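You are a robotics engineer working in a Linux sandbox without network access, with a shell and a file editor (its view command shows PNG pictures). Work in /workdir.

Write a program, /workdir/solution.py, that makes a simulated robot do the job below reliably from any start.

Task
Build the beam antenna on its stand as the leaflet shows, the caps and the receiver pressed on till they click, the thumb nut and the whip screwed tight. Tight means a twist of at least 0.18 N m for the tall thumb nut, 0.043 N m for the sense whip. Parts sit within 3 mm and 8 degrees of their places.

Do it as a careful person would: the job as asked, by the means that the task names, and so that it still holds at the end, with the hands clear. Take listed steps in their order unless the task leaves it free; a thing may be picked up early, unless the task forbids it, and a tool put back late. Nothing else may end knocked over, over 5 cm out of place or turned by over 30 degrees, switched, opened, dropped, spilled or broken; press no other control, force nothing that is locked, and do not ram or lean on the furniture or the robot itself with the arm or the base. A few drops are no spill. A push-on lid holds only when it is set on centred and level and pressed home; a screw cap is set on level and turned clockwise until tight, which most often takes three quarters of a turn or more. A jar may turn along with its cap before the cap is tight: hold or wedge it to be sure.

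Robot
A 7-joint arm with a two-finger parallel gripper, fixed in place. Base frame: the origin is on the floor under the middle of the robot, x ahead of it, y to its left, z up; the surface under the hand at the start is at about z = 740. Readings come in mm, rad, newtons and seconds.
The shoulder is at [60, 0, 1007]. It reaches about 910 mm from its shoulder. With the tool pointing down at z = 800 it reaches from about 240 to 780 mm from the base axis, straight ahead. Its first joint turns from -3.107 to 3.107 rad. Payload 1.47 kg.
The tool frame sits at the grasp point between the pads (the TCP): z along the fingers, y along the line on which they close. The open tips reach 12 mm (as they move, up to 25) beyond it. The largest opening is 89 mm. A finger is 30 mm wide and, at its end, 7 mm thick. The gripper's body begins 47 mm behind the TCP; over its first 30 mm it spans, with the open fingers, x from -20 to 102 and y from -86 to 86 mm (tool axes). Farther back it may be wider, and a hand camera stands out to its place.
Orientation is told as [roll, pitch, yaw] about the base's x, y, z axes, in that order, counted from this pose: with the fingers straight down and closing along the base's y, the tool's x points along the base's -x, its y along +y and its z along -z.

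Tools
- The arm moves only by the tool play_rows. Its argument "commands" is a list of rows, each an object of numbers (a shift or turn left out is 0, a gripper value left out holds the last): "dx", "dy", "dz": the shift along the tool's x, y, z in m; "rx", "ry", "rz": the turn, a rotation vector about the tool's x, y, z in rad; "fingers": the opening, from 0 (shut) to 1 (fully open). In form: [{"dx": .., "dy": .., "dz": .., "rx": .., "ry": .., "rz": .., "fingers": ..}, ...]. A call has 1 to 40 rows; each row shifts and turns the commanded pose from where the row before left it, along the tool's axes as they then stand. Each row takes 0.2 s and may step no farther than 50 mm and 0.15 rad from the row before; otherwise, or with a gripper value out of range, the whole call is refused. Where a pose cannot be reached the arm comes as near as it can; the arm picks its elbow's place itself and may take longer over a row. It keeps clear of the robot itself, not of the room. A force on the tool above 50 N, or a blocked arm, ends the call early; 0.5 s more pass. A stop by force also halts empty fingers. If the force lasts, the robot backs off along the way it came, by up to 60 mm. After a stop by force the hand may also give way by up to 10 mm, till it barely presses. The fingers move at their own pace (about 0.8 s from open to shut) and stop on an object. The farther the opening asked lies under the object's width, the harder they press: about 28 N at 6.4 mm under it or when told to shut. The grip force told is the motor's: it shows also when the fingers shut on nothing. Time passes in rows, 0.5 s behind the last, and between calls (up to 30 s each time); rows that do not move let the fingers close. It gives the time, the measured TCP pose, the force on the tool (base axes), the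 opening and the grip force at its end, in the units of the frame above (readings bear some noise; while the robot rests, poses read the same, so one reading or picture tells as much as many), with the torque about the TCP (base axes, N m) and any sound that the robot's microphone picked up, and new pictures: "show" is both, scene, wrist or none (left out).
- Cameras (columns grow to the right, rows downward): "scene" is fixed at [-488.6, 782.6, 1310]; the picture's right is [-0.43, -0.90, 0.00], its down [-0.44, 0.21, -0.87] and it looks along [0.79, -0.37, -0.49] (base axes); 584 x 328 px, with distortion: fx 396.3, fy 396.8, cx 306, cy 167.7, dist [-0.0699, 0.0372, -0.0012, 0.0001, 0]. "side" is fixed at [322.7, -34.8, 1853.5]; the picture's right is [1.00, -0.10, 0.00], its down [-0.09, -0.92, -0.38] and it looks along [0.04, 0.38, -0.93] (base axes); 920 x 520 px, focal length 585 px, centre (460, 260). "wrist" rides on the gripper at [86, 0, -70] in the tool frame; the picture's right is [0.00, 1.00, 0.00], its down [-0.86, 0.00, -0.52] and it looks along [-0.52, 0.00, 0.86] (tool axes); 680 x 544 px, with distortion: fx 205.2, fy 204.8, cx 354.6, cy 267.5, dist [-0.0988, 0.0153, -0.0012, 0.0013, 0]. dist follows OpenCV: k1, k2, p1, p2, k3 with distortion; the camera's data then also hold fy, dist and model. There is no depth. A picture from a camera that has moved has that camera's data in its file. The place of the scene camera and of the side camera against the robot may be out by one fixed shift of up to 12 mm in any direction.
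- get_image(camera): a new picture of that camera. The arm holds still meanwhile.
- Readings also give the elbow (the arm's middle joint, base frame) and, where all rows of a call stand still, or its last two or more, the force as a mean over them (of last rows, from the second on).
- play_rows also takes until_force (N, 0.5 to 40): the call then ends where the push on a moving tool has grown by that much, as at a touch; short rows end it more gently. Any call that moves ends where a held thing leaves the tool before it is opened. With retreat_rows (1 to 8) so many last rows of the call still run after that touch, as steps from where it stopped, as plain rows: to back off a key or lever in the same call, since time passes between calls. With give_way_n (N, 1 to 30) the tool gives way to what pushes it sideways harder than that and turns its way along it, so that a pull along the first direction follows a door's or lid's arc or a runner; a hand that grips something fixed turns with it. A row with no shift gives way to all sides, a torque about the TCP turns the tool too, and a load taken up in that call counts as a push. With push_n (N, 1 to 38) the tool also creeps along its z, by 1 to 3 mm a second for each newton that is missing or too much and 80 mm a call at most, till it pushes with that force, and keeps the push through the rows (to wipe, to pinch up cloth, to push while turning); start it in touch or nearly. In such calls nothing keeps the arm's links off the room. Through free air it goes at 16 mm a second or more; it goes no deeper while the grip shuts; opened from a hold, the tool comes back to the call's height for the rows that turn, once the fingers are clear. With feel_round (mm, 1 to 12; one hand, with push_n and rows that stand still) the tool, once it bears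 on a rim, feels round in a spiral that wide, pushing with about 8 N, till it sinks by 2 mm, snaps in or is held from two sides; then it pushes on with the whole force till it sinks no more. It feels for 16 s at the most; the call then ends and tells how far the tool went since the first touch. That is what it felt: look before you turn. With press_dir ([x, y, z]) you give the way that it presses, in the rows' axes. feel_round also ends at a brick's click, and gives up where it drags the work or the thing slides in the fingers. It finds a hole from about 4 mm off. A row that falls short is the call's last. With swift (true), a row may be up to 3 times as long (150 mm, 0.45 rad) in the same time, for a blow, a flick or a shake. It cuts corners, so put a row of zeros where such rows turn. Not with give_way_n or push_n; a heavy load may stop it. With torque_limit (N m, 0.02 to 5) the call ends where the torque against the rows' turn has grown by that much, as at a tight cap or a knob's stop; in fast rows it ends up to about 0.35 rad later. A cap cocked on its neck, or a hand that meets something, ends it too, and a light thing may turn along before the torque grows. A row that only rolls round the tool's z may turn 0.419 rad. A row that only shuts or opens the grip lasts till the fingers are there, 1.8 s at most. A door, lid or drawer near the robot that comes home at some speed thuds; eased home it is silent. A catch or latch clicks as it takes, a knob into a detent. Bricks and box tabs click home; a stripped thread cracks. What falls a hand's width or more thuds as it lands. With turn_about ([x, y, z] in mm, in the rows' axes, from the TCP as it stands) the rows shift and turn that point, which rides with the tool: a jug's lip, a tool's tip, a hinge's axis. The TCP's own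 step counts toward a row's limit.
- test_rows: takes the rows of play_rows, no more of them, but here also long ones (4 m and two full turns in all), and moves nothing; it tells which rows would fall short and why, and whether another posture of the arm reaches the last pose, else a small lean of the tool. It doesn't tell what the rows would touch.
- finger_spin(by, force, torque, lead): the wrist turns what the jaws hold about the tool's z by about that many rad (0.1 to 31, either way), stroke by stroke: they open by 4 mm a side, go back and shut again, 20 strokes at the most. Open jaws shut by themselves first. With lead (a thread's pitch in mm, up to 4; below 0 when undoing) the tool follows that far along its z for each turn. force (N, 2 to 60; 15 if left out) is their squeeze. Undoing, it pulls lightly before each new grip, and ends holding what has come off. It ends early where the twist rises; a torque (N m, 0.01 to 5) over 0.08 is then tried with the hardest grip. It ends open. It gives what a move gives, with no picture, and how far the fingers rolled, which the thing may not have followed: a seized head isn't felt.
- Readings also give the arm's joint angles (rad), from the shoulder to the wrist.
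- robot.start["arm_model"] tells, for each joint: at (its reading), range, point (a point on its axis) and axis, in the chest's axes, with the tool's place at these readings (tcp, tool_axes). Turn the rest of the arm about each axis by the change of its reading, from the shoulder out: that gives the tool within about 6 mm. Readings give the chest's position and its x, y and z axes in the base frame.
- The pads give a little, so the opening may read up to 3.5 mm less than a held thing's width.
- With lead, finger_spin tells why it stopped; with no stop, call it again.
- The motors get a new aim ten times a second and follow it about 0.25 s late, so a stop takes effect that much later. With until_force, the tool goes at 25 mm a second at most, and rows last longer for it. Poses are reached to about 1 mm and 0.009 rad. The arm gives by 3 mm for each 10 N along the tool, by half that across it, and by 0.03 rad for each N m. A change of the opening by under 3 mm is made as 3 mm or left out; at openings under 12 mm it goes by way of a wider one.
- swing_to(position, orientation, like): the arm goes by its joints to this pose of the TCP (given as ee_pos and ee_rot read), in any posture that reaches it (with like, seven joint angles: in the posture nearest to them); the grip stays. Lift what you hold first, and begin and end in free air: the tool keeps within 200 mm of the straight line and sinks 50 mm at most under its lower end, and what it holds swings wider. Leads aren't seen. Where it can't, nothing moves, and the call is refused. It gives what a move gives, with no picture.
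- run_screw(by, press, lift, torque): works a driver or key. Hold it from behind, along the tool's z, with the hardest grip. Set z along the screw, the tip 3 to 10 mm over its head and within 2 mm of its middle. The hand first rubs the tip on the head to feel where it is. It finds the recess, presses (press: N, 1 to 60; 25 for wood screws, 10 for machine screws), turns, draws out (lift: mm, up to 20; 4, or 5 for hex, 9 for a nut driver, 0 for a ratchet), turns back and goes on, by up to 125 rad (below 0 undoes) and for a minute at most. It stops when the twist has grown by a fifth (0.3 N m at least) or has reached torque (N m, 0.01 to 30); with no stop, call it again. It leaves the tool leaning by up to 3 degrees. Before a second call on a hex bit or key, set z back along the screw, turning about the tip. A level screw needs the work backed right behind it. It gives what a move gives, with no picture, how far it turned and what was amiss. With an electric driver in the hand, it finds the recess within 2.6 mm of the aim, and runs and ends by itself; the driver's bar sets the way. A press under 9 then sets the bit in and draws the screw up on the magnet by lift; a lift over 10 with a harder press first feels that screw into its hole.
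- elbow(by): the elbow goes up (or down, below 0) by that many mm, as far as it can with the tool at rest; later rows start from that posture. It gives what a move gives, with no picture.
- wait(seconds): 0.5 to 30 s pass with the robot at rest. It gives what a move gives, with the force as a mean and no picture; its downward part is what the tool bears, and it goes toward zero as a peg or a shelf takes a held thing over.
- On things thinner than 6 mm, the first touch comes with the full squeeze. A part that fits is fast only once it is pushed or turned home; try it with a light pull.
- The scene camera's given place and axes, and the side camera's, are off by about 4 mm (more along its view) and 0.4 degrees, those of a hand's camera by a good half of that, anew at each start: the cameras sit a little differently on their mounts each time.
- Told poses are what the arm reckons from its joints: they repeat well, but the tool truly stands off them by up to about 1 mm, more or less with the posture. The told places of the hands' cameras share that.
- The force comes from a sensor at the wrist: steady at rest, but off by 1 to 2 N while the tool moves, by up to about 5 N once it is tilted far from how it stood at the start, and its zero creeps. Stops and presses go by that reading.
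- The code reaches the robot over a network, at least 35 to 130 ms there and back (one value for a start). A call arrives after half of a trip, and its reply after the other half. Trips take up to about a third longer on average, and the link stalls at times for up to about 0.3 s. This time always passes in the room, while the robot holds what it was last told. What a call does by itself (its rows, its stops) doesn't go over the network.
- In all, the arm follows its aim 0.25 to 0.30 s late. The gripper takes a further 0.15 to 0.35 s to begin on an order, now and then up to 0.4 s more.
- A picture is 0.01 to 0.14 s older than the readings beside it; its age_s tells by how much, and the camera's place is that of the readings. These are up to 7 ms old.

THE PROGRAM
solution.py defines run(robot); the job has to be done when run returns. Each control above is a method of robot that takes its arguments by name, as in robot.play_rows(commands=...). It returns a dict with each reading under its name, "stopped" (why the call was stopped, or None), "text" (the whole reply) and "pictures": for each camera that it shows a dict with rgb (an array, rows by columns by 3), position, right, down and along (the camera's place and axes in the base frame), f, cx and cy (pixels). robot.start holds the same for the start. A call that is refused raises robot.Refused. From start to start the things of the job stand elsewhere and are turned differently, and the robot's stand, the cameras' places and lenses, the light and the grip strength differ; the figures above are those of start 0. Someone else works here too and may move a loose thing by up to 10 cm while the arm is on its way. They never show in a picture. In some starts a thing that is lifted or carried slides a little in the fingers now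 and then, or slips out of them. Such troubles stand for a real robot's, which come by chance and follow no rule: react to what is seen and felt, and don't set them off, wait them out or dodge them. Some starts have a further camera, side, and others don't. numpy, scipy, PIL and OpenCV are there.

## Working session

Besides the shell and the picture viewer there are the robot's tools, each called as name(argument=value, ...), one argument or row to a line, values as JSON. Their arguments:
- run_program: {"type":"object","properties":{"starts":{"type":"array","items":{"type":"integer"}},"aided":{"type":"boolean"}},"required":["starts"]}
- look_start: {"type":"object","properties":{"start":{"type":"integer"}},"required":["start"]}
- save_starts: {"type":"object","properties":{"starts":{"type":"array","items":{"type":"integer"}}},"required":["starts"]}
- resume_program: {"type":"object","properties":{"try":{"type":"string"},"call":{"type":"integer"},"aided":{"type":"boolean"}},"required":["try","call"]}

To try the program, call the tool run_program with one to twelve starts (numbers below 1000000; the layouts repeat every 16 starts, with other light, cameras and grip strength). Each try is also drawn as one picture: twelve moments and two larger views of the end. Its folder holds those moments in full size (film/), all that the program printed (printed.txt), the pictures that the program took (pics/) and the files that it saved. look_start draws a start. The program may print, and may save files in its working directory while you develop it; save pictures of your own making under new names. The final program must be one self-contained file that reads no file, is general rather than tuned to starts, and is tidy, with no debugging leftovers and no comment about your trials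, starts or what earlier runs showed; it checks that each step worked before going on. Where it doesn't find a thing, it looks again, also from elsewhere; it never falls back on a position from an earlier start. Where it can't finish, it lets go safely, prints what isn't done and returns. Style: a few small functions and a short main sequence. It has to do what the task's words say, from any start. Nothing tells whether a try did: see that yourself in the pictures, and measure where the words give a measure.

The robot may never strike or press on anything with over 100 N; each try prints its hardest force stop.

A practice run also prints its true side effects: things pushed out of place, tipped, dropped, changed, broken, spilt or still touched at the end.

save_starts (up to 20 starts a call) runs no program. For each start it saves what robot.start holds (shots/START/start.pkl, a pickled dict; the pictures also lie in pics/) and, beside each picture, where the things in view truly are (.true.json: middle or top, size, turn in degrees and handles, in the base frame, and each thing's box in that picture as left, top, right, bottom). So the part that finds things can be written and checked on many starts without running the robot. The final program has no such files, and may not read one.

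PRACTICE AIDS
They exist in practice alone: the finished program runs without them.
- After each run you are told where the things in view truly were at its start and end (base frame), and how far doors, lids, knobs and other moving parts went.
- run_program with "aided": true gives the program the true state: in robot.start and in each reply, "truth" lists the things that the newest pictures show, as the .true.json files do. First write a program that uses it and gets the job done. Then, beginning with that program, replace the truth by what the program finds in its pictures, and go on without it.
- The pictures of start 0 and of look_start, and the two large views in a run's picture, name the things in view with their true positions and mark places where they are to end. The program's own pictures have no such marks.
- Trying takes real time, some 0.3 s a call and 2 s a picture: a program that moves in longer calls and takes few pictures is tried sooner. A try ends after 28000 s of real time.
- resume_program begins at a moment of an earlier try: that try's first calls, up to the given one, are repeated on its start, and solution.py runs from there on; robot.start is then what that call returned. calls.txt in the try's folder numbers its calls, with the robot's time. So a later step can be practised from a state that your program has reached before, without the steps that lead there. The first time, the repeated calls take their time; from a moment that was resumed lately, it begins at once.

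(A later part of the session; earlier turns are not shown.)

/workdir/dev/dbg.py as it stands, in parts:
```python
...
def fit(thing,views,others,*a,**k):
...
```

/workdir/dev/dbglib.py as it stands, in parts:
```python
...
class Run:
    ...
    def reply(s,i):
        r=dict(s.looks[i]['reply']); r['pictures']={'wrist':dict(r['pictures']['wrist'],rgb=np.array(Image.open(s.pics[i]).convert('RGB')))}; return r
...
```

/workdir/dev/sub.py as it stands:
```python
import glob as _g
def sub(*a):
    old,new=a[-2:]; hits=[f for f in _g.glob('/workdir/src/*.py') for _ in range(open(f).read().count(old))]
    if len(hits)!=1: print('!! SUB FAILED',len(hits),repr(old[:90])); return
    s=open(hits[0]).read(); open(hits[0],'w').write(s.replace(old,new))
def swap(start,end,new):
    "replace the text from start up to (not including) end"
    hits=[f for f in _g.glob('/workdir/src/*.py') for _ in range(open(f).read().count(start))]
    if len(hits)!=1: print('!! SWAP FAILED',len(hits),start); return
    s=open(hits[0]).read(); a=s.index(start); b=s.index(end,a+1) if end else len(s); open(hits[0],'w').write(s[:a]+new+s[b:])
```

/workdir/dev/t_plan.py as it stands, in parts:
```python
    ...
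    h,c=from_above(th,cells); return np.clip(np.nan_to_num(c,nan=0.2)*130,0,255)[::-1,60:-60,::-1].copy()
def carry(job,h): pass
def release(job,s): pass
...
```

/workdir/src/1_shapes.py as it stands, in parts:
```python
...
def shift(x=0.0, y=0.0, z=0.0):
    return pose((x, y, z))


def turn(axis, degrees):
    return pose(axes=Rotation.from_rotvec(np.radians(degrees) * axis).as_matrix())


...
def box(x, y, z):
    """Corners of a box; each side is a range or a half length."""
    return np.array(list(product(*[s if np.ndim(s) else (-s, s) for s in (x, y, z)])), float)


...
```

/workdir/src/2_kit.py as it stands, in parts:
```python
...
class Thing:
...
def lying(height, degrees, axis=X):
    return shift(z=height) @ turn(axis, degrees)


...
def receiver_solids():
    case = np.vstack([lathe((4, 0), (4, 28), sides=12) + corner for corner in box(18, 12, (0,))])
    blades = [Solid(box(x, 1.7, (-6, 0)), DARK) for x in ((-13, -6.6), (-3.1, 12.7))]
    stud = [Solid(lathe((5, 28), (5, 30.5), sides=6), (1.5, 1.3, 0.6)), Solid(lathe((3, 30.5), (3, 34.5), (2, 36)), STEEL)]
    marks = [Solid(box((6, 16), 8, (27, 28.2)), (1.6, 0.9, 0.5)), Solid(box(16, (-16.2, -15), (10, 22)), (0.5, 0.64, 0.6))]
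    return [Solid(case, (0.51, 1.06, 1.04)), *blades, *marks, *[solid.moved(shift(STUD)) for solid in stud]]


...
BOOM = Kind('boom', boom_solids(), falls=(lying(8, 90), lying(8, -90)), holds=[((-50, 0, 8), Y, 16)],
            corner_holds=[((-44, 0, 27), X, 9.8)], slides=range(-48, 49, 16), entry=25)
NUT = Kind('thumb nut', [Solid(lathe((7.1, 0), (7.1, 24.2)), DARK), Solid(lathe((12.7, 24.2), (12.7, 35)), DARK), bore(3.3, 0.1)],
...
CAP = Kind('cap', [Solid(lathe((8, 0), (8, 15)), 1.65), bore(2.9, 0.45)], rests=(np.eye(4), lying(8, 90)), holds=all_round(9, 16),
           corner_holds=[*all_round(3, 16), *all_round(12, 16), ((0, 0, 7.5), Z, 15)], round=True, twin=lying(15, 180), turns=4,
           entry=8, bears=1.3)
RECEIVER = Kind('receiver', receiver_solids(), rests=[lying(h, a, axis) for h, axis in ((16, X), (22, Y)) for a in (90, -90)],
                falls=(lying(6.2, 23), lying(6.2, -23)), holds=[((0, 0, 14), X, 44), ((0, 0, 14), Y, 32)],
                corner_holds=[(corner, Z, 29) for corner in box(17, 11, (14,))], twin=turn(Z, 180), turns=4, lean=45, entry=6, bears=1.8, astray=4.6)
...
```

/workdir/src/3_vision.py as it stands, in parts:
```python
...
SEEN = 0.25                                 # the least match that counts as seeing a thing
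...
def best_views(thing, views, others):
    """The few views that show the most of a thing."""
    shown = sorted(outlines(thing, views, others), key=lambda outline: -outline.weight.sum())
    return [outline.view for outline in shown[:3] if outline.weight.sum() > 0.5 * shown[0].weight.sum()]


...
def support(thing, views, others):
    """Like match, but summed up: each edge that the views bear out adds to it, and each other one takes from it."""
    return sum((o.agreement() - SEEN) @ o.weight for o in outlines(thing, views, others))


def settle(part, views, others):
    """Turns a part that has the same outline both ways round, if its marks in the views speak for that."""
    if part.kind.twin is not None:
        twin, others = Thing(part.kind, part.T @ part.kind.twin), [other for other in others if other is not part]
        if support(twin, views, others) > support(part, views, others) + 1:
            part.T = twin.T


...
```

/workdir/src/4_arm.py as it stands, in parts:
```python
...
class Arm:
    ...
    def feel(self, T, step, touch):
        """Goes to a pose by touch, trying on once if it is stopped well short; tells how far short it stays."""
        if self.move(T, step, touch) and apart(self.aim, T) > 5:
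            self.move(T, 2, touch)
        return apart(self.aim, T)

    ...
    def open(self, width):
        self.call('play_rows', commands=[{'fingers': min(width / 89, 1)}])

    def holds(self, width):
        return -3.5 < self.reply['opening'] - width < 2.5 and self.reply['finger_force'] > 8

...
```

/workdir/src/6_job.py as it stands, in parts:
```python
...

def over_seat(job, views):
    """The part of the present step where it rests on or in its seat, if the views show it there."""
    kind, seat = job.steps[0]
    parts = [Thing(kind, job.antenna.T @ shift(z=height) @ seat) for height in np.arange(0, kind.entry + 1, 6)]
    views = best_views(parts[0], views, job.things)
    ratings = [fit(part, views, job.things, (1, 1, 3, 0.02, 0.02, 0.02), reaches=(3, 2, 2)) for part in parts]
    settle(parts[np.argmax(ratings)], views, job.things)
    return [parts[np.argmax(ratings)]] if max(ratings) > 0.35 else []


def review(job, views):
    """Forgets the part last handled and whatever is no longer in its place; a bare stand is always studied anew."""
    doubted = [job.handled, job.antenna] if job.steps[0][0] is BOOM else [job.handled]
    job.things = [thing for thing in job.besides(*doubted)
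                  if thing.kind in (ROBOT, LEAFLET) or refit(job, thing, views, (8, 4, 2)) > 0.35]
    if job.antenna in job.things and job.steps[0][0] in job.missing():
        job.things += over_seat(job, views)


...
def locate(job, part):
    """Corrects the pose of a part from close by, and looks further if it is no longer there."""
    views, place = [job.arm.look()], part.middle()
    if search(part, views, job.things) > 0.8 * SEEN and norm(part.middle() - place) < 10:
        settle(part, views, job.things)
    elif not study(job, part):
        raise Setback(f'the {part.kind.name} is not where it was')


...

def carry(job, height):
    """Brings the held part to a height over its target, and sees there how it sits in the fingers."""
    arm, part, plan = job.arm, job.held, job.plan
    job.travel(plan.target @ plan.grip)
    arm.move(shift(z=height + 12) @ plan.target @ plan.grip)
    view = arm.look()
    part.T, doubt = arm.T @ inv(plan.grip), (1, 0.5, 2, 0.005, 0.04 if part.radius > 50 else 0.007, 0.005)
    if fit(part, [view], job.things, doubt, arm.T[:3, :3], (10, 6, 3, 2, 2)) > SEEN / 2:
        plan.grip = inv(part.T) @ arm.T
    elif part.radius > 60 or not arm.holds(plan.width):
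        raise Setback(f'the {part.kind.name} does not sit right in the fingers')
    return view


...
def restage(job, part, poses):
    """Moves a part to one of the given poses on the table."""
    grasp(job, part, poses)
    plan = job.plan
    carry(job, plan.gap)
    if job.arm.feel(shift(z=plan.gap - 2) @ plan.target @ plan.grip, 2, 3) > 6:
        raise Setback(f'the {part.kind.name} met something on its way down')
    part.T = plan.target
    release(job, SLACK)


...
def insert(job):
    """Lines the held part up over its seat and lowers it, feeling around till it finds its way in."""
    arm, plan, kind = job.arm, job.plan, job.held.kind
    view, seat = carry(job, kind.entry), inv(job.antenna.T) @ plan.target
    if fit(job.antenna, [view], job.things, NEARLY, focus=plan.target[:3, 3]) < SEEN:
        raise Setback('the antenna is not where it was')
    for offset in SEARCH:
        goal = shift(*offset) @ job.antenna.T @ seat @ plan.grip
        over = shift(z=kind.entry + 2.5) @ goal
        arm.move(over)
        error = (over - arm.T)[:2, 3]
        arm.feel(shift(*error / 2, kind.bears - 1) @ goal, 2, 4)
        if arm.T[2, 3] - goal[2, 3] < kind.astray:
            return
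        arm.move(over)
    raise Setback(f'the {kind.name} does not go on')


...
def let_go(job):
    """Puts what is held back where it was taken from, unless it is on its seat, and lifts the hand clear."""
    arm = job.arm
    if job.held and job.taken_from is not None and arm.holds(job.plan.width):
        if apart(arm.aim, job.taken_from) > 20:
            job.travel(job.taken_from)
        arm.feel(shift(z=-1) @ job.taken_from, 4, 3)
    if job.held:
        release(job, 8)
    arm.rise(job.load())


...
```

```bash
cd /workdir; awk '$1>=397 && $1<=480' runs/039_start17/log.txt | grep -vE "fit refit|  (orange|blue|red|green|yellow|purple|leaflet|holder|robot|stand|whip|receiver) \[|look [0-9]+$|\. (play_|swing).* F .*[0-9\]]$" | cut -c1-200 | head -70; grep -h -B2 -A2 REFUSED runs/039_start2[36]/log.txt | cut -c1-160
```

```text
 397  788.8      . play_ n2 [522.5 -70.1 912.9] y-0.4 t0.2 F [ 0.4 -0.1  0.2] o 23.6 0.0
 397  788.8  SURVEY
 397  788.8    LOOK_ROUND
 398  790.5      . play_ n1 o89 [522.7 -70.0 913.0] y-0.4 t0.2 F [0.  0.  0.5] o 88.8 0.1
 399  792.1      . swing [381.0 -301.0 1015.5] y-43.1 t12.2 F [-0.2  0.3  0.9] o 88.8 0.0 [-0.74 -0.28 -0.01  2.26  0.    0.96 -0.  ]
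 400  792.9      . play_ n1 look [382.3 -300.3 1015.0] y-43.0 t11.9 F [-0.1  0.3  0.9] o 88.8 0.1
 401  794.4      . swing [496.4 -60.0 1014.9] y-8.0 t11.9 F [0.  0.3 1. ] o 88.8 0.1 [-0.14 -0.28  0.    2.25  0.    0.96  0.  ]
 402  795.2      . play_ n1 look [495.6 -61.6 1015.1] y-8.0 t11.9 F [-0.1  0.1  0.9] o 88.8 0.0
 404  799.1      . play_ n1 look [451.9 199.2 1014.8] y26.7 t11.8 F [0.  0.2 0.8] o 88.8 0.1
 405  801.5      . swing [268.1 387.6 1015.0] y62.1 t11.8 F [0.  0.2 0.7] o 88.8 0.0 [ 1.11 -0.28 -0.03  2.25 -0.01  0.96  0.  ]
 406  803.1      . play_ n1 look [266.6 388.2 1014.9] y62.1 t11.8 F [0.  0.1 0.6] o 88.8 0.0
 408  805.3      . play_ n1 look [6.4 436.7 1014.9] y96.9 t12.0 F [0.2 0.1 0.4] o 88.8 0.1
 408  805.3    LOOK_CLOSELY
 411  811.6      . play_ n1 look [502.4 -68.0 890.0] y72.4 t0.2 F [0.  0.  0.5] o 88.8 0.0
 413  814.8      . play_ n1 look [502.8 -68.0 889.9] y-7.5 t0.2 F [0.1 0.2 0.5] o 88.8 0.0
 415  818.1      . play_ n1 look [502.9 -68.2 889.9] y-87.7 t0.1 F [0.1 0.1 0.6] o 88.8 0.1
 415  818.1    REVIEW
 415  818.1      fit over_seat cap 0.10 [522.6 -70.4 824.3] y-90.2 t0.2 moved [0.16 0.14 4.13] turned 0.2 
 415  818.1      fit over_seat cap 0.09 [522.4 -70.3 825.7] y-90.2 t0.2 moved [-0.01  0.26 -0.5 ] turned 0.3 
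 415  818.1    cands cap 0.70:[438.9 -38.6 739.9] y149.1 t0.0 0.49:[432.0 -40.8 748.0] y109.7 t90.0 0.09:[193.8 -333.4 748.0] y-19.5 t90.0
 415  818.1    STUDY cap[438.9 -38.6 739.9] y149.1 t0.0
 415  818.1      LOOK_CLOSELY
 417  828.4        . swing [419.2 -36.9 890.0] y74.9 t0.2 F [0.2 0.  0.6] o 88.8 0.0 [-0.07 -0.26 -0.04  2.54 -0.01  0.85 -1.4 ]
 418  829.1        . play_ n1 look [419.2 -37.1 889.9] y74.8 t0.2 F [0.2 0.  0.7] o 88.8 0.0
 420  832.4        . play_ n1 look [418.8 -37.0 890.2] y-4.9 t0.2 F [0.1 0.2 0.6] o 88.8 0.0
 422  835.7        . play_ n1 look [419.0 -36.8 890.1] y-85.1 t0.2 F [0.  0.1 0.6] o 88.8 0.2
 422  835.7      cands cap 0.59:[438.4 -38.7 739.9] y-66.9 t0.0 0.49:[431.4 -40.7 748.1] y111.1 t90.0
 422  835.7      search cap 0.62 [438.2 -38.2 739.4] y55.2 t0.0 moved [-0.73  0.44 -0.54]
 422  835.7      search cap 0.62 [438.2 -38.2 739.3] y-19.2 t0.0 moved [-0.2   0.45 -0.55]
 422  835.7      search cap 0.75 [431.4 -40.7 748.3] y111.2 t90.0 moved [ 0.02 -0.02  0.12]
 422  835.7    offset [ 0.62 -2.33 -2.07 -0.51 -0.1   0.09] missing []
 422  835.7    cap [296.1 450.6 739.9] y-105.9 t0.0
 422  835.7    cap [431.4 -40.7 748.3] y111.2 t90.0
 422  835.7  LAY_OUT
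 422  835.7    MAKE_READY cap[431.4 -40.7 748.3] y111.2 t90.0
 422  835.7      RESTAGE cap[431.4 -40.7 748.3] y111.2 t90.0
 422  835.7        GRASP cap[431.4 -40.7 748.3] y111.2 t90.0
 423  866.7          . play_ n1 o30 [418.9 -36.8 890.1] y-85.1 t0.2 F [0.  0.1 0.6] o 30.4 0.0
 424  867.7          . play_ n1 [418.7 -36.6 899.7] y-85.1 t0.2 F [0.  0.1 1.2] o 30.4 0.1
 427  874.4          . play_ n3 [430.7 -42.0 815.9] y21.2 t52.6 F [-0.4  0.3  1.9] o 30.4 0.2
 427  874.4          LOCATE cap[431.4 -40.7 748.3] y111.2 t90.0
 428  875.2            . play_ n1 look [429.9 -41.4 815.6] y21.2 t52.5 F [-0.7  0.4  1.2] o 30.4 0.0
 428  875.2            search cap 0.73 [431.9 -40.5 748.2] y110.6 t90.0 moved [ 0.56  0.18 -0.  ]
 429  877.1          . play_ n1 [430.8 -40.8 815.8] y20.7 t52.5 F [-0.6  0.4  1.3] o 30.4 0.1
 430  879.5          . play_ n9 F4 [430.7 -41.4 770.7] y20.7 t52.5 F [-0.6  0.1  1.3] o 30.4 0.0
 431  880.8          . play_ n1 o0 [430.7 -41.3 770.7] y20.7 t52.5 F [-0.6  0.2  1.4] o 16.1 28.1
 431  880.8          plan width 16 grip [-0.0 22.5 -1.4] y90.0 t142.5 target [444.0 -212.0 748.0] y60.0 t90.0
 431  880.8        CARRY
 432  882.5          . play_ n5 [429.8 -41.2 905.7] y20.8 t52.5 F [-0.6  0.4  1.4] o 16.1 28.2
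 433  882.5          . swing [429.8 -41.2 905.7] y20.8 t52.5 F [-0.6  0.4  1.4] o 16.1 28.2 [-0.21 -0.51 -0.    2.91  1.75  0.46 -2.15] REFUSED
 434  891.2          . play_ n40 [381.0 -197.4 863.0] y-7.6 t32.3 F [-0.4  0.4  1.3] o 16.1 27.5
 435  891.2          . swing [381.0 -197.4 863.0] y-7.6 t32.3 F [-0.4  0.4  1.3] o 16.1 27.5 [-0.5  -0.29  0.19  2.88  1.16 -0.04 -1.29] REFUSED
 436  899.8          . play_ n40 [442.2 -212.1 905.6] y-29.7 t52.5 F [-0.7  0.3  1.6] o 16.1 27.6
 437  901.4          . play_ n5 [442.8 -212.0 782.8] y-29.7 t52.6 F [-0.5  0.4  1.7] o 16.1 28.2
 438  902.2          . play_ n1 look [442.5 -211.9 783.1] y-29.7 t52.6 F [-0.6  0.5  1.7] o 16.1 28.1
 438  902.2          fit carry cap 0.13 [443.3 -212.5 760.8] y60.2 t89.9 moved [-0.49  0.1   0.16] turned 0.0 
 439  904.7        . play_ n8 F3 [442.4 -212.2 770.0] y-29.7 t52.6 F [-0.6  0.6  2.1] o 16.1 27.6 stopped in row 8: the force on the tool changed by as much as was aske
 439  904.7        RELEASE
 440  905.9          . play_ n1 o30 [442.3 -212.2 770.0] y-29.7 t52.6 F [-0.6  0.4  1.6] o 30.0 0.2
 441  906.9          . play_ n2 [441.8 -212.1 814.4] y-29.7 t52.5 F [-0.7  0.2  1.5] o 30.0 0.0
 441  906.9      RESTAGE cap[444.0 -212.0 748.0] y60.0 t90.0
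 441  906.9        GRASP cap[444.0 -212.0 748.0] y60.0 t90.0
 442  911.0          . play_ n3 [441.9 -211.3 901.4] y-29.7 t52.5 F [-0.8  0.6  1.7] o 30.0 0.1
 443  911.7          . play_ n1 o30 [442.1 -211.5 901.7] y-29.7 t52.6 F [-0.6  0.7  1.6] o 30.0 0.0
 447  918.0          . play_ n3 [458.3 -220.4 815.7] y-30.1 t37.6 F [ 0.3 -0.4 -0.2] o 30.0 0.1
 447  918.0          LOCATE cap[444.0 -212.0 748.0] y60.0 t90.0
 448  918.8            . play_ n1 look [458.1 -220.2 815.5] y-30.1 t37.4 F [ 0.3 -0.2  0. ] o 30.0 0.0
 448  918.8            search cap 0.65 [444.1 -212.7 748.0] y61.2 t90.1 moved [ 0.11 -0.74  0.04]
 449  920.0          . play_ n1 [458.1 -220.4 815.5] y-28.8 t37.4 F [ 0.2 -0.4 -0.1] o 30.0 0.0
 450  922.4          . play_ n9 F4 [457.9 -220.2 770.2] y-28.9 t37.5 F [ 0.1 -0.2 -0.1] o 30.0 0.1
 180  362.8          . play_ n5 [-21.1 589.2 905.9] y4.3 t45.0 F [ 0.8 -0.1  0.4] o 10.5 26.1
 181  365.4          . swing [-32.4 574.1 918.3] y106.9 t47.0 F [0.3 0.2 0.3] o 10.5 25.5 [ 1.98  0.5   0.04  1.66 -0.87  1.28  0.55]
 182  365.4          . swing [-32.4 574.1 918.3] y106.9 t47.0 F [0.3 0.2 0.3] o 10.5 25.5 [ 1.98  0.5   0.04  1.66 -0.87  1.28  0.55] REFUSED
 183  374.1          . play_ n40 [-48.4 545.5 924.1] y-149.9 t48.2 F [-0.1 -0.3  1. ] o 10.5 25.8
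 184  375.8          . play_ n5 [-48.8 544.8 801.6] y-149.9 t48.2 F [0.1 0.1 1. ] o 10.5 26.5
--
 537  993.1      CARRY
 538  994.8        . play_ n5 [358.8 -293.9 905.4] y-59.6 t59.9 F [ 0.9  0.7 -0.4] o 32.0 28.0
 539  994.8        . swing [358.8 -293.9 905.4] y-59.6 t59.9 F [ 0.9  0.7 -0.4] o 32.0 28.0 [-0.33  0.08 -0.06  2.95  0.69 -0.95 -0.08] REFUSED
 540 1003.5        . play_ n40 [639.2 -19.7 926.0] y-83.1 t41.6 F [ 0.2 -0.1 -0.1] o 32.0 27.8
 541 1006.4        . swing [576.2 386.7 1069.5] y-80.7 t38.7 F [ 0.6 -0.1  0.3] o 32.0 27.8 [ 0.53  0.22 -0.01  1.69  0.64  0.82  1.67]
```

```bash
cd /workdir; cat > /tmp/e.py <<'P'
exec(open('/workdir/dev/sub.py').read())
sub("rests=[lying(h, a, axis) for h, axis in ((16, X), (22, Y)) for a in (90, -90)],","\n                rests=(lying(16, 90), lying(16, -90), lying(22, 90, Y), lying(22, -90, Y)),")
sub("receiver_solids(), \n","receiver_solids(),\n")
sub("corner_holds=[((-44, 0, 27), X, 9.8)]","corner_holds=[((-44, y, 28.5), X, 9.8) for y in (2.5, -2.5)]")
sub("box((6, 16), 8, (27, 28.2))","box((6.2, 15.8), 7.2, (27, 28.8))")
sub("def settle(part, views, others):","def settle(part, views, others, margin=0):")
sub("support(part, views, others) + 1:","support(part, views, others) + margin:")
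sub("        settle(part, views, job.things)\n","        settle(part, views, job.things, margin=part.radius / 8)\n")
swap("def over_seat(job, views):","def review(",'''def over_seat(job, views):
    """The part of the present step where it rests on or in its seat, either way round, if the views show it there."""
    kind, seat = job.steps[0]
    parts = [Thing(kind, job.antenna.T @ seat @ shift(z=height) @ turn(Z, angle))
             for height in np.arange(0, kind.entry + 1, 6) for angle in (0, 180)]
    views = best_views(parts[0], views, job.things)
    ratings = [fit(part, views, job.things, (1, 1, 3, 0.02, 0.02, 0.02), reaches=(3, 2, 2)) for part in parts]
    return [parts[np.argmax(ratings)]] if max(ratings) > SEEN else []


''')
sub("def carry(job, height):","def carry(job, height, exact):")
sub("    elif part.radius > 60 or not arm.holds(plan.width):","    elif exact or not arm.holds(plan.width):")
sub("    carry(job, plan.gap)\n    if job.arm.feel(shift(z=plan.gap - 2) @ plan.target @ plan.grip, 2, 3) > 6:","    carry(job, plan.gap, exact=False)\n    if job.arm.feel(shift(z=plan.gap - 3) @ plan.target @ plan.grip, 2, 3) > 12:")
sub("carry(job, kind.entry), inv","carry(job, kind.entry, exact=kind is not CAP), inv")
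sub("job.taken_from is not None and arm.holds(job.plan.width):","job.taken_from is not None and arm.reply['opening'] > 3 and arm.reply['finger_force'] > 8:")
P
python3 /tmp/e.py; sed -i 's/def carry(job,h): pass/def carry(job,h,exact): pass/' dev/t_plan.py; cat dev/t_drop.py; timeout 500 python3 dev/t_drop.py boom open 6 1 1
```

```text
# dev/t_drop.py KINDWORD near|open N seed : random drop poses, planner only
exec(open('/workdir/dev/dbglib.py').read())
class Fake:
    class Refused(Exception): pass
    def __init__(s,start): s.start=start
word,where,N,seed=sys.argv[1],sys.argv[2],int(sys.argv[3]),int(sys.argv[4]); rng=np.random.default_rng(seed)
def tl(T): return np.degrees(np.arccos(min(1,-T[2,2])))
def restage(job,part,poses):
    plan=plan_move(job.arm,part,poses,Relief(job.besides(part))); out.append(f'R{tl(part.T@plan.grip):.0f}/{tl(plan.target@plan.grip):.0f}w{plan.width:.0f}g{plan.gap:.0f}'); part.T=plan.target
def draw_out(job,part,plan): out.append(f'D{tl(part.T@plan.grip):.0f}w{plan.width:.0f}l{apart(part.T,plan.target):.0f}'); part.T=plan.target
runs=[Run(os.path.basename(d)) for d in sorted(glob.glob('/workdir/runs/03[34]_start*'))]; ok=0
for n in range(N):
    while True:
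        R=runs[rng.integers(len(runs))]; ms=[st for name,c,st in R.d['marks'] if name=='mount_next' and word in STEPS[16-st['left']][0].name]
        if ms: break
    st=ms[rng.integers(len(ms))]; job=Job(Fake(dict(R.d['start'],ee_pos=[450,0,950],ee_rot=[0,0,np.pi])))
    job.things=[Thing(KINDS[k],T.copy()) for k,T in st['things']]; job.steps=list(STEPS[16-st['left']:]); job.table=st.get('surface',None) if 'surface' in st else np.load(f"/workdir/data/table{R.dir.split('start')[-1]}.npy")
    a=job.antenna=[t for t in job.things if t.kind is STAND][0]; a.add([s.moved(seat) for k,seat in STEPS[:16-st['left']] for s in k.solids])
    kind,seat=job.steps[0]; part=next(p for p in job.turns() if p.kind is kind); T0=part.T; rests=[*kind.rests,*kind.falls]+([lying(15,180)] if kind is CAP else [])
    while True:
        k=rng.integers(len(rests)) if len(sys.argv)<6 else int(sys.argv[5])
        xy=apply(a.T,(rng.uniform(-260,230),rng.uniform(-120,120),0))[:2] if where=='near' else T0[:2,3]+rng.uniform(0,0.5)*(a.T-T0)[:2,3]+rng.normal(0,35,2)
        part.T=shift(*xy,TABLE)@turn(Z,rng.uniform(0,360))@rests[k]
        if not any(o.touches(part.body(part.T),0) for o in job.besides(part)): break
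    out=[]; t0=time.time(); loc=apply(inv(a.T),part.T[:3,3])[:2].round(); r=norm(part.T[:2,3]); hd=bearing((inv(a.T)@part.T)[:,2 if k and kind.round else 0])
    res=make_ready(job,part,seat,job.besides(part)); ok+=res
    print('ok  ' if res else 'FAIL',R.dir[-7:],16-st['left'],'rest',k,loc,f'r{r:.0f} h{hd:.0f}',*out,f'{time.time()-t0:.0f}s',flush=True)
print(word,where,ok,'of',N)
FAIL start14 0 rest 1 [  36. -167.] r358 h-0 3s
ok   start14 0 rest 1 [-56. -93.] r441 h-46 R52/37w10g0 1s
FAIL _start6 0 rest 1 [  59. -141.] r434 h-8 2s
ok   _start0 0 rest 1 [ -78. -195.] r434 h1 R53/37w10g0 1s
FAIL start15 0 rest 1 [  54. -161.] r388 h-6 D0w10l30 1s
FAIL start14 0 rest 1 [  12. -126.] r399 h154 2s
boom open 2 of 6
```

```bash
cd /workdir; ls; wc -l src/*; cat dev/build.sh
```

```text
bak
data
dev
pics
runs
shots
solution.py
src
start0
  139 src/1_shapes.py
  143 src/2_kit.py
  329 src/3_vision.py
  186 src/4_arm.py
  156 src/5_plan.py
  419 src/6_job.py
 1372 total
#!/bin/bash
# dev/build.sh [dbg [extra.py]]
cd /workdir
python3 - "$@" <<'P'
import glob,sys
parts=[open(f).read().strip('\n') for f in sorted(glob.glob('src/*.py'))]
if len(sys.argv)>1: parts+=[open('dev/dbg.py').read()]+[open(f).read() for f in sys.argv[2:]]
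open('solution.py','w').write('\n\n\n'.join(parts)+'\n')
P
python3 -c "import ast;ast.parse(open('solution.py').read())" && wc -l solution.py
```

```bash
cd /workdir; cat src/6_job*
```

```text
# ---------------------------------------------------------------- the job

HOVER = 45                                      # how high over its grip the hand takes a last look at a part
NEARLY = (3, 3, 0.4, 0.003, 0.003, 0.02)        # how unsure the pose of the antenna is, once it has been seen
SEARCH = [(0, 0)] + [turn(Z, 137.5 * i)[:2, 0] * (0.4 + 0.13 * i) for i in range(1, 20)]


class Job:
    """What is known of the table, what is in the hand, and what is still to do."""

    def __init__(self, robot):
        self.arm, self.steps = Arm(robot), list(STEPS)
        self.things = [Thing(ROBOT, pose(self.arm.linkage.pivots[0] * [1, 1, 0] + TABLE * Z))]
        self.table = self.antenna = self.handled = self.held = self.plan = self.taken_from = None
        self.rounds = 0

    def besides(self, *things):
        return [thing for thing in self.things if thing not in things]

    def missing(self):
        kinds = [STAND, LEAFLET, HOLDER] + [kind for kind, _ in self.steps]
        for thing in self.things[1:]:
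            kinds.remove(thing.kind)
        return kinds

    def turns(self):
        """The known parts in the order of their steps, each with the number of steps before it."""
        turns = {}
        for i, (kind, seat) in enumerate(self.steps):
            parts = [thing for thing in self.besides(*turns) if thing.kind is kind]
            if parts:
                turns[min(parts, key=lambda part: apart(part.T, self.antenna.T @ seat))] = i
        return turns

    def entered(self, part, seat):
        return any(apart(part.T, T) < part.kind.astray and norm(twist(part.T, T)) < 0.35
                   for T in seatings(part.kind, self.antenna.T @ seat))

    def built(self, T, more=0):
        """The antenna at a pose, as it is now or after so many more steps."""
        antenna, done = Thing(STAND, T), STEPS[:len(STEPS) - len(self.steps) + more]
        antenna.add([solid.moved(seat) for kind, seat in done for solid in kind.solids])
        return antenna

    def load(self):
        """Points that fill the hand and what it holds, in the tool frame."""
        points = hand_points(round(self.arm.reply['opening']))
        return np.vstack([points, self.held.body(inv(self.plan.grip))]) if self.held else points

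    def travel(self, T):
        self.arm.travel(T, Relief(self.besides(self.held)), self.load())


def look_round(job):
    """Pictures of the whole table from above; each round takes them from other places."""
    job.rounds += 1
    job.arm.open(89)
    views = []
    for heading in np.arange(-60, 81, 35) + (0, 17, -12)[(job.rounds - 1) % 3]:
        out, pitch = (480, 20) if job.rounds % 2 else (440, 12)
        job.travel(job.things[0].T @ turn(Z, heading) @ shift(out, 0, 275) @ DOWN @ turn(Y, pitch))
        views.append(job.arm.look())
    if job.arm.camera.table is None:
        job.arm.camera.balance(views)
        calibrate(views, reaches=(12, 8, 4, 2))
    return views


def look_closely(job, place):
    """Pictures of a place from three sides, from as near as the arm can get."""
    outward, relief, views = pose([*place[:2], TABLE]) @ turn(Z, bearing(place)), Relief(job.things), []
    for heading in (80, 0, -80):
        poses = [outward @ shift(x, 0, z) @ turn(Z, heading) @ DOWN for z in (150, 230, 310) for x in (-20, -100, 60, -180)]
        T = next((T for T in poses if job.arm.linkage.posture(T, relief, job.load())[1] is not None), None)
        if T is not None:
            job.travel(T)
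            views.append(job.arm.look())
    if not views:
        raise Setback('a place is out of sight')
    return views


def refit(job, thing, views, reaches=(3, 2)):
    return fit(thing, best_views(thing, views, job.things), job.things, reaches=reaches)


def find_missing(job, views):
    for large in (True, False):
        kinds = [kind for kind in job.missing() if (kind in (STAND, LEAFLET, HOLDER, BOOM)) == large]
        if kinds:
            chart = Map(views, (400, 100), 800, job.things)
            job.things = job.things + chart.find(kinds)
            job.table = np.vstack([chart.well_inside, *[thing.T[:3, 3] for thing in job.things[1:]]])


def study_stand(job, views):
    """Looks at the stand from close by, which gives its heading and calibrates the camera."""
    stand = next((thing for thing in job.things if thing.kind is STAND), None)
    if stand is None:
        raise Setback('the stand is not to be seen')
    near = look_closely(job, stand.T[:3, 3])
    fit(stand, near, job.things)
    about = bearing(job.antenna.T[:, 0]) if job.antenna else bearing(stand.T[:, 3]) - 90
    guesses = [pose(stand.T[:3, 3]) @ turn(Z, about + a) for a in np.arange(-90, 90, 0.5)]
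    job.antenna = job.built(max(guesses, key=lambda T: grain(near, T @ shift(z=58))))
    job.things = [*job.besides(stand), job.antenna]
    calibrate(views + near, [thing for thing in job.things if thing.kind in (STAND, BOOM, *ELEMENTS)])
    for thing in job.things[1:]:
        refit(job, thing, views + near)


def study(job, part):
    """Looks for a part around its known place, in all the ways in which it may lie; tells whether it is there."""
    kind, others, views = part.kind, job.besides(part), look_closely(job, part.middle())
    chart = Map(views, part.middle(), part.radius + 130, others)
    things = [part] + [thing for _, thing in chart.candidates(kind, kind.rests + kind.falls, 2)]
    ratings = [search(thing, views, others) * (not any(other.overlaps(thing) for other in others)) for thing in things]
    part.T = things[np.argmax(ratings)].T
    settle(part, views, others)
    return max(ratings) > SEEN


def over_seat(job, views):
    """The part of the present step where it rests on or in its seat, either way round, if the views show it there."""
    kind, seat = job.steps[0]
    parts = [Thing(kind, job.antenna.T @ seat @ shift(z=height) @ turn(Z, angle))
             for height in np.arange(0, kind.entry + 1, 6) for angle in (0, 180)]
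    views = best_views(parts[0], views, job.things)
    ratings = [fit(part, views, job.things, (1, 1, 3, 0.02, 0.02, 0.02), reaches=(3, 2, 2)) for part in parts]
    return [parts[np.argmax(ratings)]] if max(ratings) > SEEN else []


def review(job, views):
    """Forgets the part last handled and whatever is no longer in its place; a bare stand is always studied anew."""
    doubted = [job.handled, job.antenna] if job.steps[0][0] is BOOM else [job.handled]
    job.things = [thing for thing in job.besides(*doubted)
                  if thing.kind in (ROBOT, LEAFLET) or refit(job, thing, views, (8, 4, 2)) > 0.35]
    if job.antenna in job.things and job.steps[0][0] in job.missing():
        job.things += over_seat(job, views)


def survey(job):
    """Finds all things whose place is not sure, with a second round of pictures if some are missing."""
    views, first = look_round(job), job.antenna is None
    if not first:
        views += look_closely(job, (job.antenna.T @ job.steps[0][1])[:3, 3])
        review(job, views)
    known = job.things
    find_missing(job, views)
    if job.missing():
        views += look_round(job)
        find_missing(job, views)
    if job.antenna not in job.things:
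        study_stand(job, views)
    for part in job.turns():
        if not (first or part in known or study(job, part)):
            job.things.remove(part)


def locate(job, part):
    """Corrects the pose of a part from close by, and looks further if it is no longer there."""
    views, place = [job.arm.look()], part.middle()
    if search(part, views, job.things) > 0.8 * SEEN and norm(part.middle() - place) < 10:
        settle(part, views, job.things, margin=part.radius / 8)
    elif not study(job, part):
        raise Setback(f'the {part.kind.name} is not where it was')


def grasp(job, part, targets, mounting=False):
    """Shuts the fingers on a part in a way that suits one of the targets."""
    arm, relief, job.handled = job.arm, Relief(job.besides(part)), part
    for look in range(5):
        plan = plan_move(arm, part, targets, relief, mounting)
        if plan is None:
            raise Setback(f'there is no way to take the {part.kind.name}')
        above = shift(z=HOVER) @ part.T @ plan.grip
        if look and apart(above, arm.aim) < 15 and norm(twist(arm.aim, above)) < 0.3:
            break
        arm.rise(job.load())
        arm.open(plan.width + SLACK)
        job.travel(part.T @ plan.grip)
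        arm.move(above)
        locate(job, part)
    else:
        raise Setback(f'the {part.kind.name} does not stay put')
    arm.move(above)
    short = arm.feel(part.T @ plan.grip, 5, 4)
    if short > 4:
        raise Setback(f'something is in the way of the {part.kind.name}')
    if arm.reply['stopped']:
        arm.move(shift(z=1) @ arm.aim)
    arm.open(0)
    if not arm.holds(plan.width):
        arm.open(plan.width + SLACK)
        raise Setback(f'the fingers missed the {part.kind.name}')
    offset = inv(part.T @ plan.grip) @ arm.T
    plan.grip = plan.grip @ shift(offset[0, 3], 0, offset[2, 3])
    job.held, job.plan, job.taken_from = part, plan, arm.aim


def carry(job, height, exact):
    """Brings the held part to a height over its target, and sees there how it sits in the fingers."""
    arm, part, plan = job.arm, job.held, job.plan
    job.travel(plan.target @ plan.grip)
    arm.move(shift(z=height + 12) @ plan.target @ plan.grip)
    view = arm.look()
    part.T, doubt = arm.T @ inv(plan.grip), (1, 0.5, 2, 0.005, 0.04 if part.radius > 50 else 0.007, 0.005)
    if fit(part, [view], job.things, doubt, arm.T[:3, :3], (10, 6, 3, 2, 2)) > SEEN / 2:
        plan.grip = inv(part.T) @ arm.T
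    elif exact or not arm.holds(plan.width):
        raise Setback(f'the {part.kind.name} does not sit right in the fingers')
    return view


def release(job, slack):
    job.arm.open(job.plan.width + slack)
    job.held = None
    job.arm.move(shift(z=HOVER) @ job.arm.aim)


def restage(job, part, poses):
    """Moves a part to one of the given poses on the table."""
    grasp(job, part, poses)
    plan = job.plan
    carry(job, plan.gap, exact=False)
    if job.arm.feel(shift(z=plan.gap - 3) @ plan.target @ plan.grip, 2, 3) > 12:
        raise Setback(f'the {part.kind.name} met something on its way down')
    part.T = plan.target
    release(job, SLACK)


def draw_out(job, part, plan):
    """Slides the hand in from the side to a part that cannot be taken from above, and draws it into the open."""
    arm, way, job.handled = job.arm, plan.target @ inv(part.T), part
    arm.rise(job.load())
    arm.open(plan.width + SLACK)
    job.travel(plan.target @ plan.grip)
    arm.feel(shift(z=2) @ plan.target @ plan.grip, 10, 4)
    fit(part, [arm.look()], job.things, (3, 3, 0.3, 0.003, 0.003, 0.1))
    outside = way @ part.T @ plan.grip
    arm.move(outside)
    try:
        if arm.feel(part.T @ plan.grip, 5, 3) < 4:
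            arm.open(0)
    finally:
        arm.move(shift(z=2) @ arm.aim)
        arm.move(shift(z=2) @ outside, 10)
    if not arm.holds(plan.width):
        raise Setback(f'the {part.kind.name} did not come out')
    job.plan, part.T = plan, way @ part.T
    release(job, SLACK)


def make_ready(job, part, seat, others):
    """Moves and turns a part on the table till it can go straight to its seat among the others; tells whether it can."""
    arm, kind, later = job.arm, part.kind, Relief(others)

    def mountable(T):
        return not covered(part, T, later) and plan_move(arm, Thing(kind, T), seatings(kind, job.antenna.T @ seat), later, True)

    @lru_cache
    def good_poses(x, y):
        return [[T for T in headings(shift(x, y, TABLE), rest) if mountable(T)] for rest in kind.rests]

    def turnable(T):
        return any(poses and plan_move(arm, Thing(kind, T), poses, later) for poses in good_poses(*T[:2, 3]))

    for _ in range(5):
        if job.entered(part, seat) or mountable(part.T):
            return True
        reserved = [Thing(ELBOW_ROOM, job.antenna.T)] if kind is WHIP else []
        now, taken = Relief(job.besides(part)), Relief([*reserved, *others, *job.besides(part)])
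        rests = sorted(kind.rests, key=lambda rest: -rest[2, :3] @ part.T[2, :3])
        ways = [(rest, suits) for suits in (mountable, turnable) for rest in rests if not covered(part, part.T, now)]
        if poses := next(filter(None, (plan_staging(arm, part, now, job.table, taken, *way) for way in ways)), None):
            restage(job, part, poses)
        elif plan := plan_drawing_out(arm, part, job.besides(part)):
            draw_out(job, part, plan)
        else:
            break
    return False


def lay_out(job):
    """Stands the screws up and moves the parts that the antenna would cover or that lie too far off."""
    turns = job.turns()
    for part, i in turns.items():
        remaining = [thing for thing in job.besides(job.antenna) if turns.get(thing, np.inf) > i]
        make_ready(job, part, job.steps[i][1], [job.built(job.antenna.T, i), *remaining])


def insert(job):
    """Lines the held part up over its seat and lowers it, feeling around till it finds its way in."""
    arm, plan, kind = job.arm, job.plan, job.held.kind
    view, seat = carry(job, kind.entry, exact=kind is not CAP), inv(job.antenna.T) @ plan.target
    if fit(job.antenna, [view], job.things, NEARLY, focus=plan.target[:3, 3]) < SEEN:
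        raise Setback('the antenna is not where it was')
    for offset in SEARCH:
        goal = shift(*offset) @ job.antenna.T @ seat @ plan.grip
        over = shift(z=kind.entry + 2.5) @ goal
        arm.move(over)
        error = (over - arm.T)[:2, 3]
        arm.feel(shift(*error / 2, kind.bears - 1) @ goal, 2, 4)
        if arm.T[2, 3] - goal[2, 3] < kind.astray:
            return
        arm.move(over)
    raise Setback(f'the {kind.name} does not go on')


def press(job, seat):
    """Pushes a cap down till it clicks, leaning towards the stand so that the antenna does not tip."""
    arm, start = job.arm, job.arm.aim
    inward = -0.4 * np.sign(seat[0, 3]) * np.clip((abs(seat[0, 3]) - 70) / 100, 0, 1)
    for _ in range(20):
        arm.move(pose(job.antenna.T[:3, :3] @ (inward, -0.25, -0.7)) @ arm.aim)
        if arm.told('snap') or arm.reply['force'][2] > 20 or arm.T[2, 3] < start[2, 3] - 7:
            break
    clicked = arm.told('snap') or arm.reply['force'][2] > 20
    arm.move(shift(z=-1) @ start, 3)
    if not clicked:
        raise Setback('the cap did not click')


def screw(job, torque):
    """Turns the held part clockwise till the twist has twice in a row risen to the torque."""
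    arm, axis, stops = job.arm, job.arm.aim, 0
    for _ in range(10):
        arm.call('finger_spin', by=9.0, force=22, torque=torque, lead=1.0)
        arm.aim = arm.T
        stops = stops + 1 if arm.told('torque asked') else 0
        if stops == 2:
            return
        arm.move(shift(z=arm.T[2, 3] - axis[2, 3]) @ axis @ turn(Z, bearing((inv(axis) @ arm.T)[:, 0])))
    raise Setback('the thread does not tighten')


def squeeze(job, receiver):
    """Presses the receiver into its socket between the fingers, as a push from above would tip the stand."""
    arm = job.arm
    T, before = plan_squeeze(arm, job.antenna, job.besides(job.antenna, receiver))
    arm.rise(job.load())
    arm.open(72)
    job.travel(before)
    arm.move(before, 20)
    try:
        if arm.feel(T, 4, 4) > 4:
            raise Setback('the fingers do not get round the receiver')
        arm.open(0)
        if not (arm.told('snap') or 53 < arm.reply['opening'] < 56):
            raise Setback('the receiver did not click')
    finally:
        arm.open(72)
        arm.move(before, 10)


def inspect(job, part, seat):
    """Checks by sight that the part sits on its seat, and where the antenna now stands."""
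    view = job.arm.look()
    fit(job.antenna, [view], job.things, reaches=(10, 6, 3, 2))
    part.T = job.antenna.T @ seat
    rating = fit(part, [view], job.things, (1, 1, 5, 0.02, 0.02, 0.02))
    if rating < SEEN / 2 or apart(part.T, job.antenna.T @ seat) > 4:
        raise Setback(f'the {part.kind.name} does not sit on its seat')


def mount_next(job):
    kind, seat = job.steps[0]
    part = next((part for part in job.turns() if part.kind is kind), None)
    if part is None:
        raise Setback(f'the {kind.name} is not to be seen')
    if not make_ready(job, part, seat, job.besides(part)):
        raise Setback(f'there is no way to take the {kind.name}')
    grasp(job, part, seatings(kind, job.antenna.T @ seat), mounting=True)
    if not job.entered(part, seat):
        insert(job)
    job.taken_from, part.T = None, job.antenna.T @ seat
    if kind is CAP:
        press(job, seat)
    if kind in (NUT, WHIP):
        screw(job, 0.25 if kind is NUT else 0.075)
    release(job, 8)
    inspect(job, part, seat)
    if kind is RECEIVER:
        squeeze(job, part)
    job.things.remove(part)
    job.antenna.add([solid.moved(seat) for solid in kind.solids])
    job.steps.pop(0)


def let_go(job):
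    """Puts what is held back where it was taken from, unless it is on its seat, and lifts the hand clear."""
    arm = job.arm
    if job.held and job.taken_from is not None and arm.reply['opening'] > 3 and arm.reply['finger_force'] > 8:
        if apart(arm.aim, job.taken_from) > 20:
            job.travel(job.taken_from)
        arm.feel(shift(z=-1) @ job.taken_from, 4, 3)
    if job.held:
        release(job, 8)
    arm.rise(job.load())


def run(robot):
    job, setbacks = Job(robot), Counter()
    while job.steps and setbacks[len(job.steps)] < 7:
        try:
            let_go(job)
            survey(job)
            lay_out(job)
            while job.steps:
                mount_next(job)
        except Setback as setback:
            print('Starting the step anew:', setback)
            setbacks[len(job.steps)] += 1
    try:
        let_go(job)
        job.arm.move(shift(z=60) @ job.arm.aim)
    except Setback as setback:
        print('The hand could not be drawn back:', setback)
    print('Not mounted: ' + ', '.join(kind.name for kind, _ in job.steps) if job.steps else 'The antenna is built.')
```

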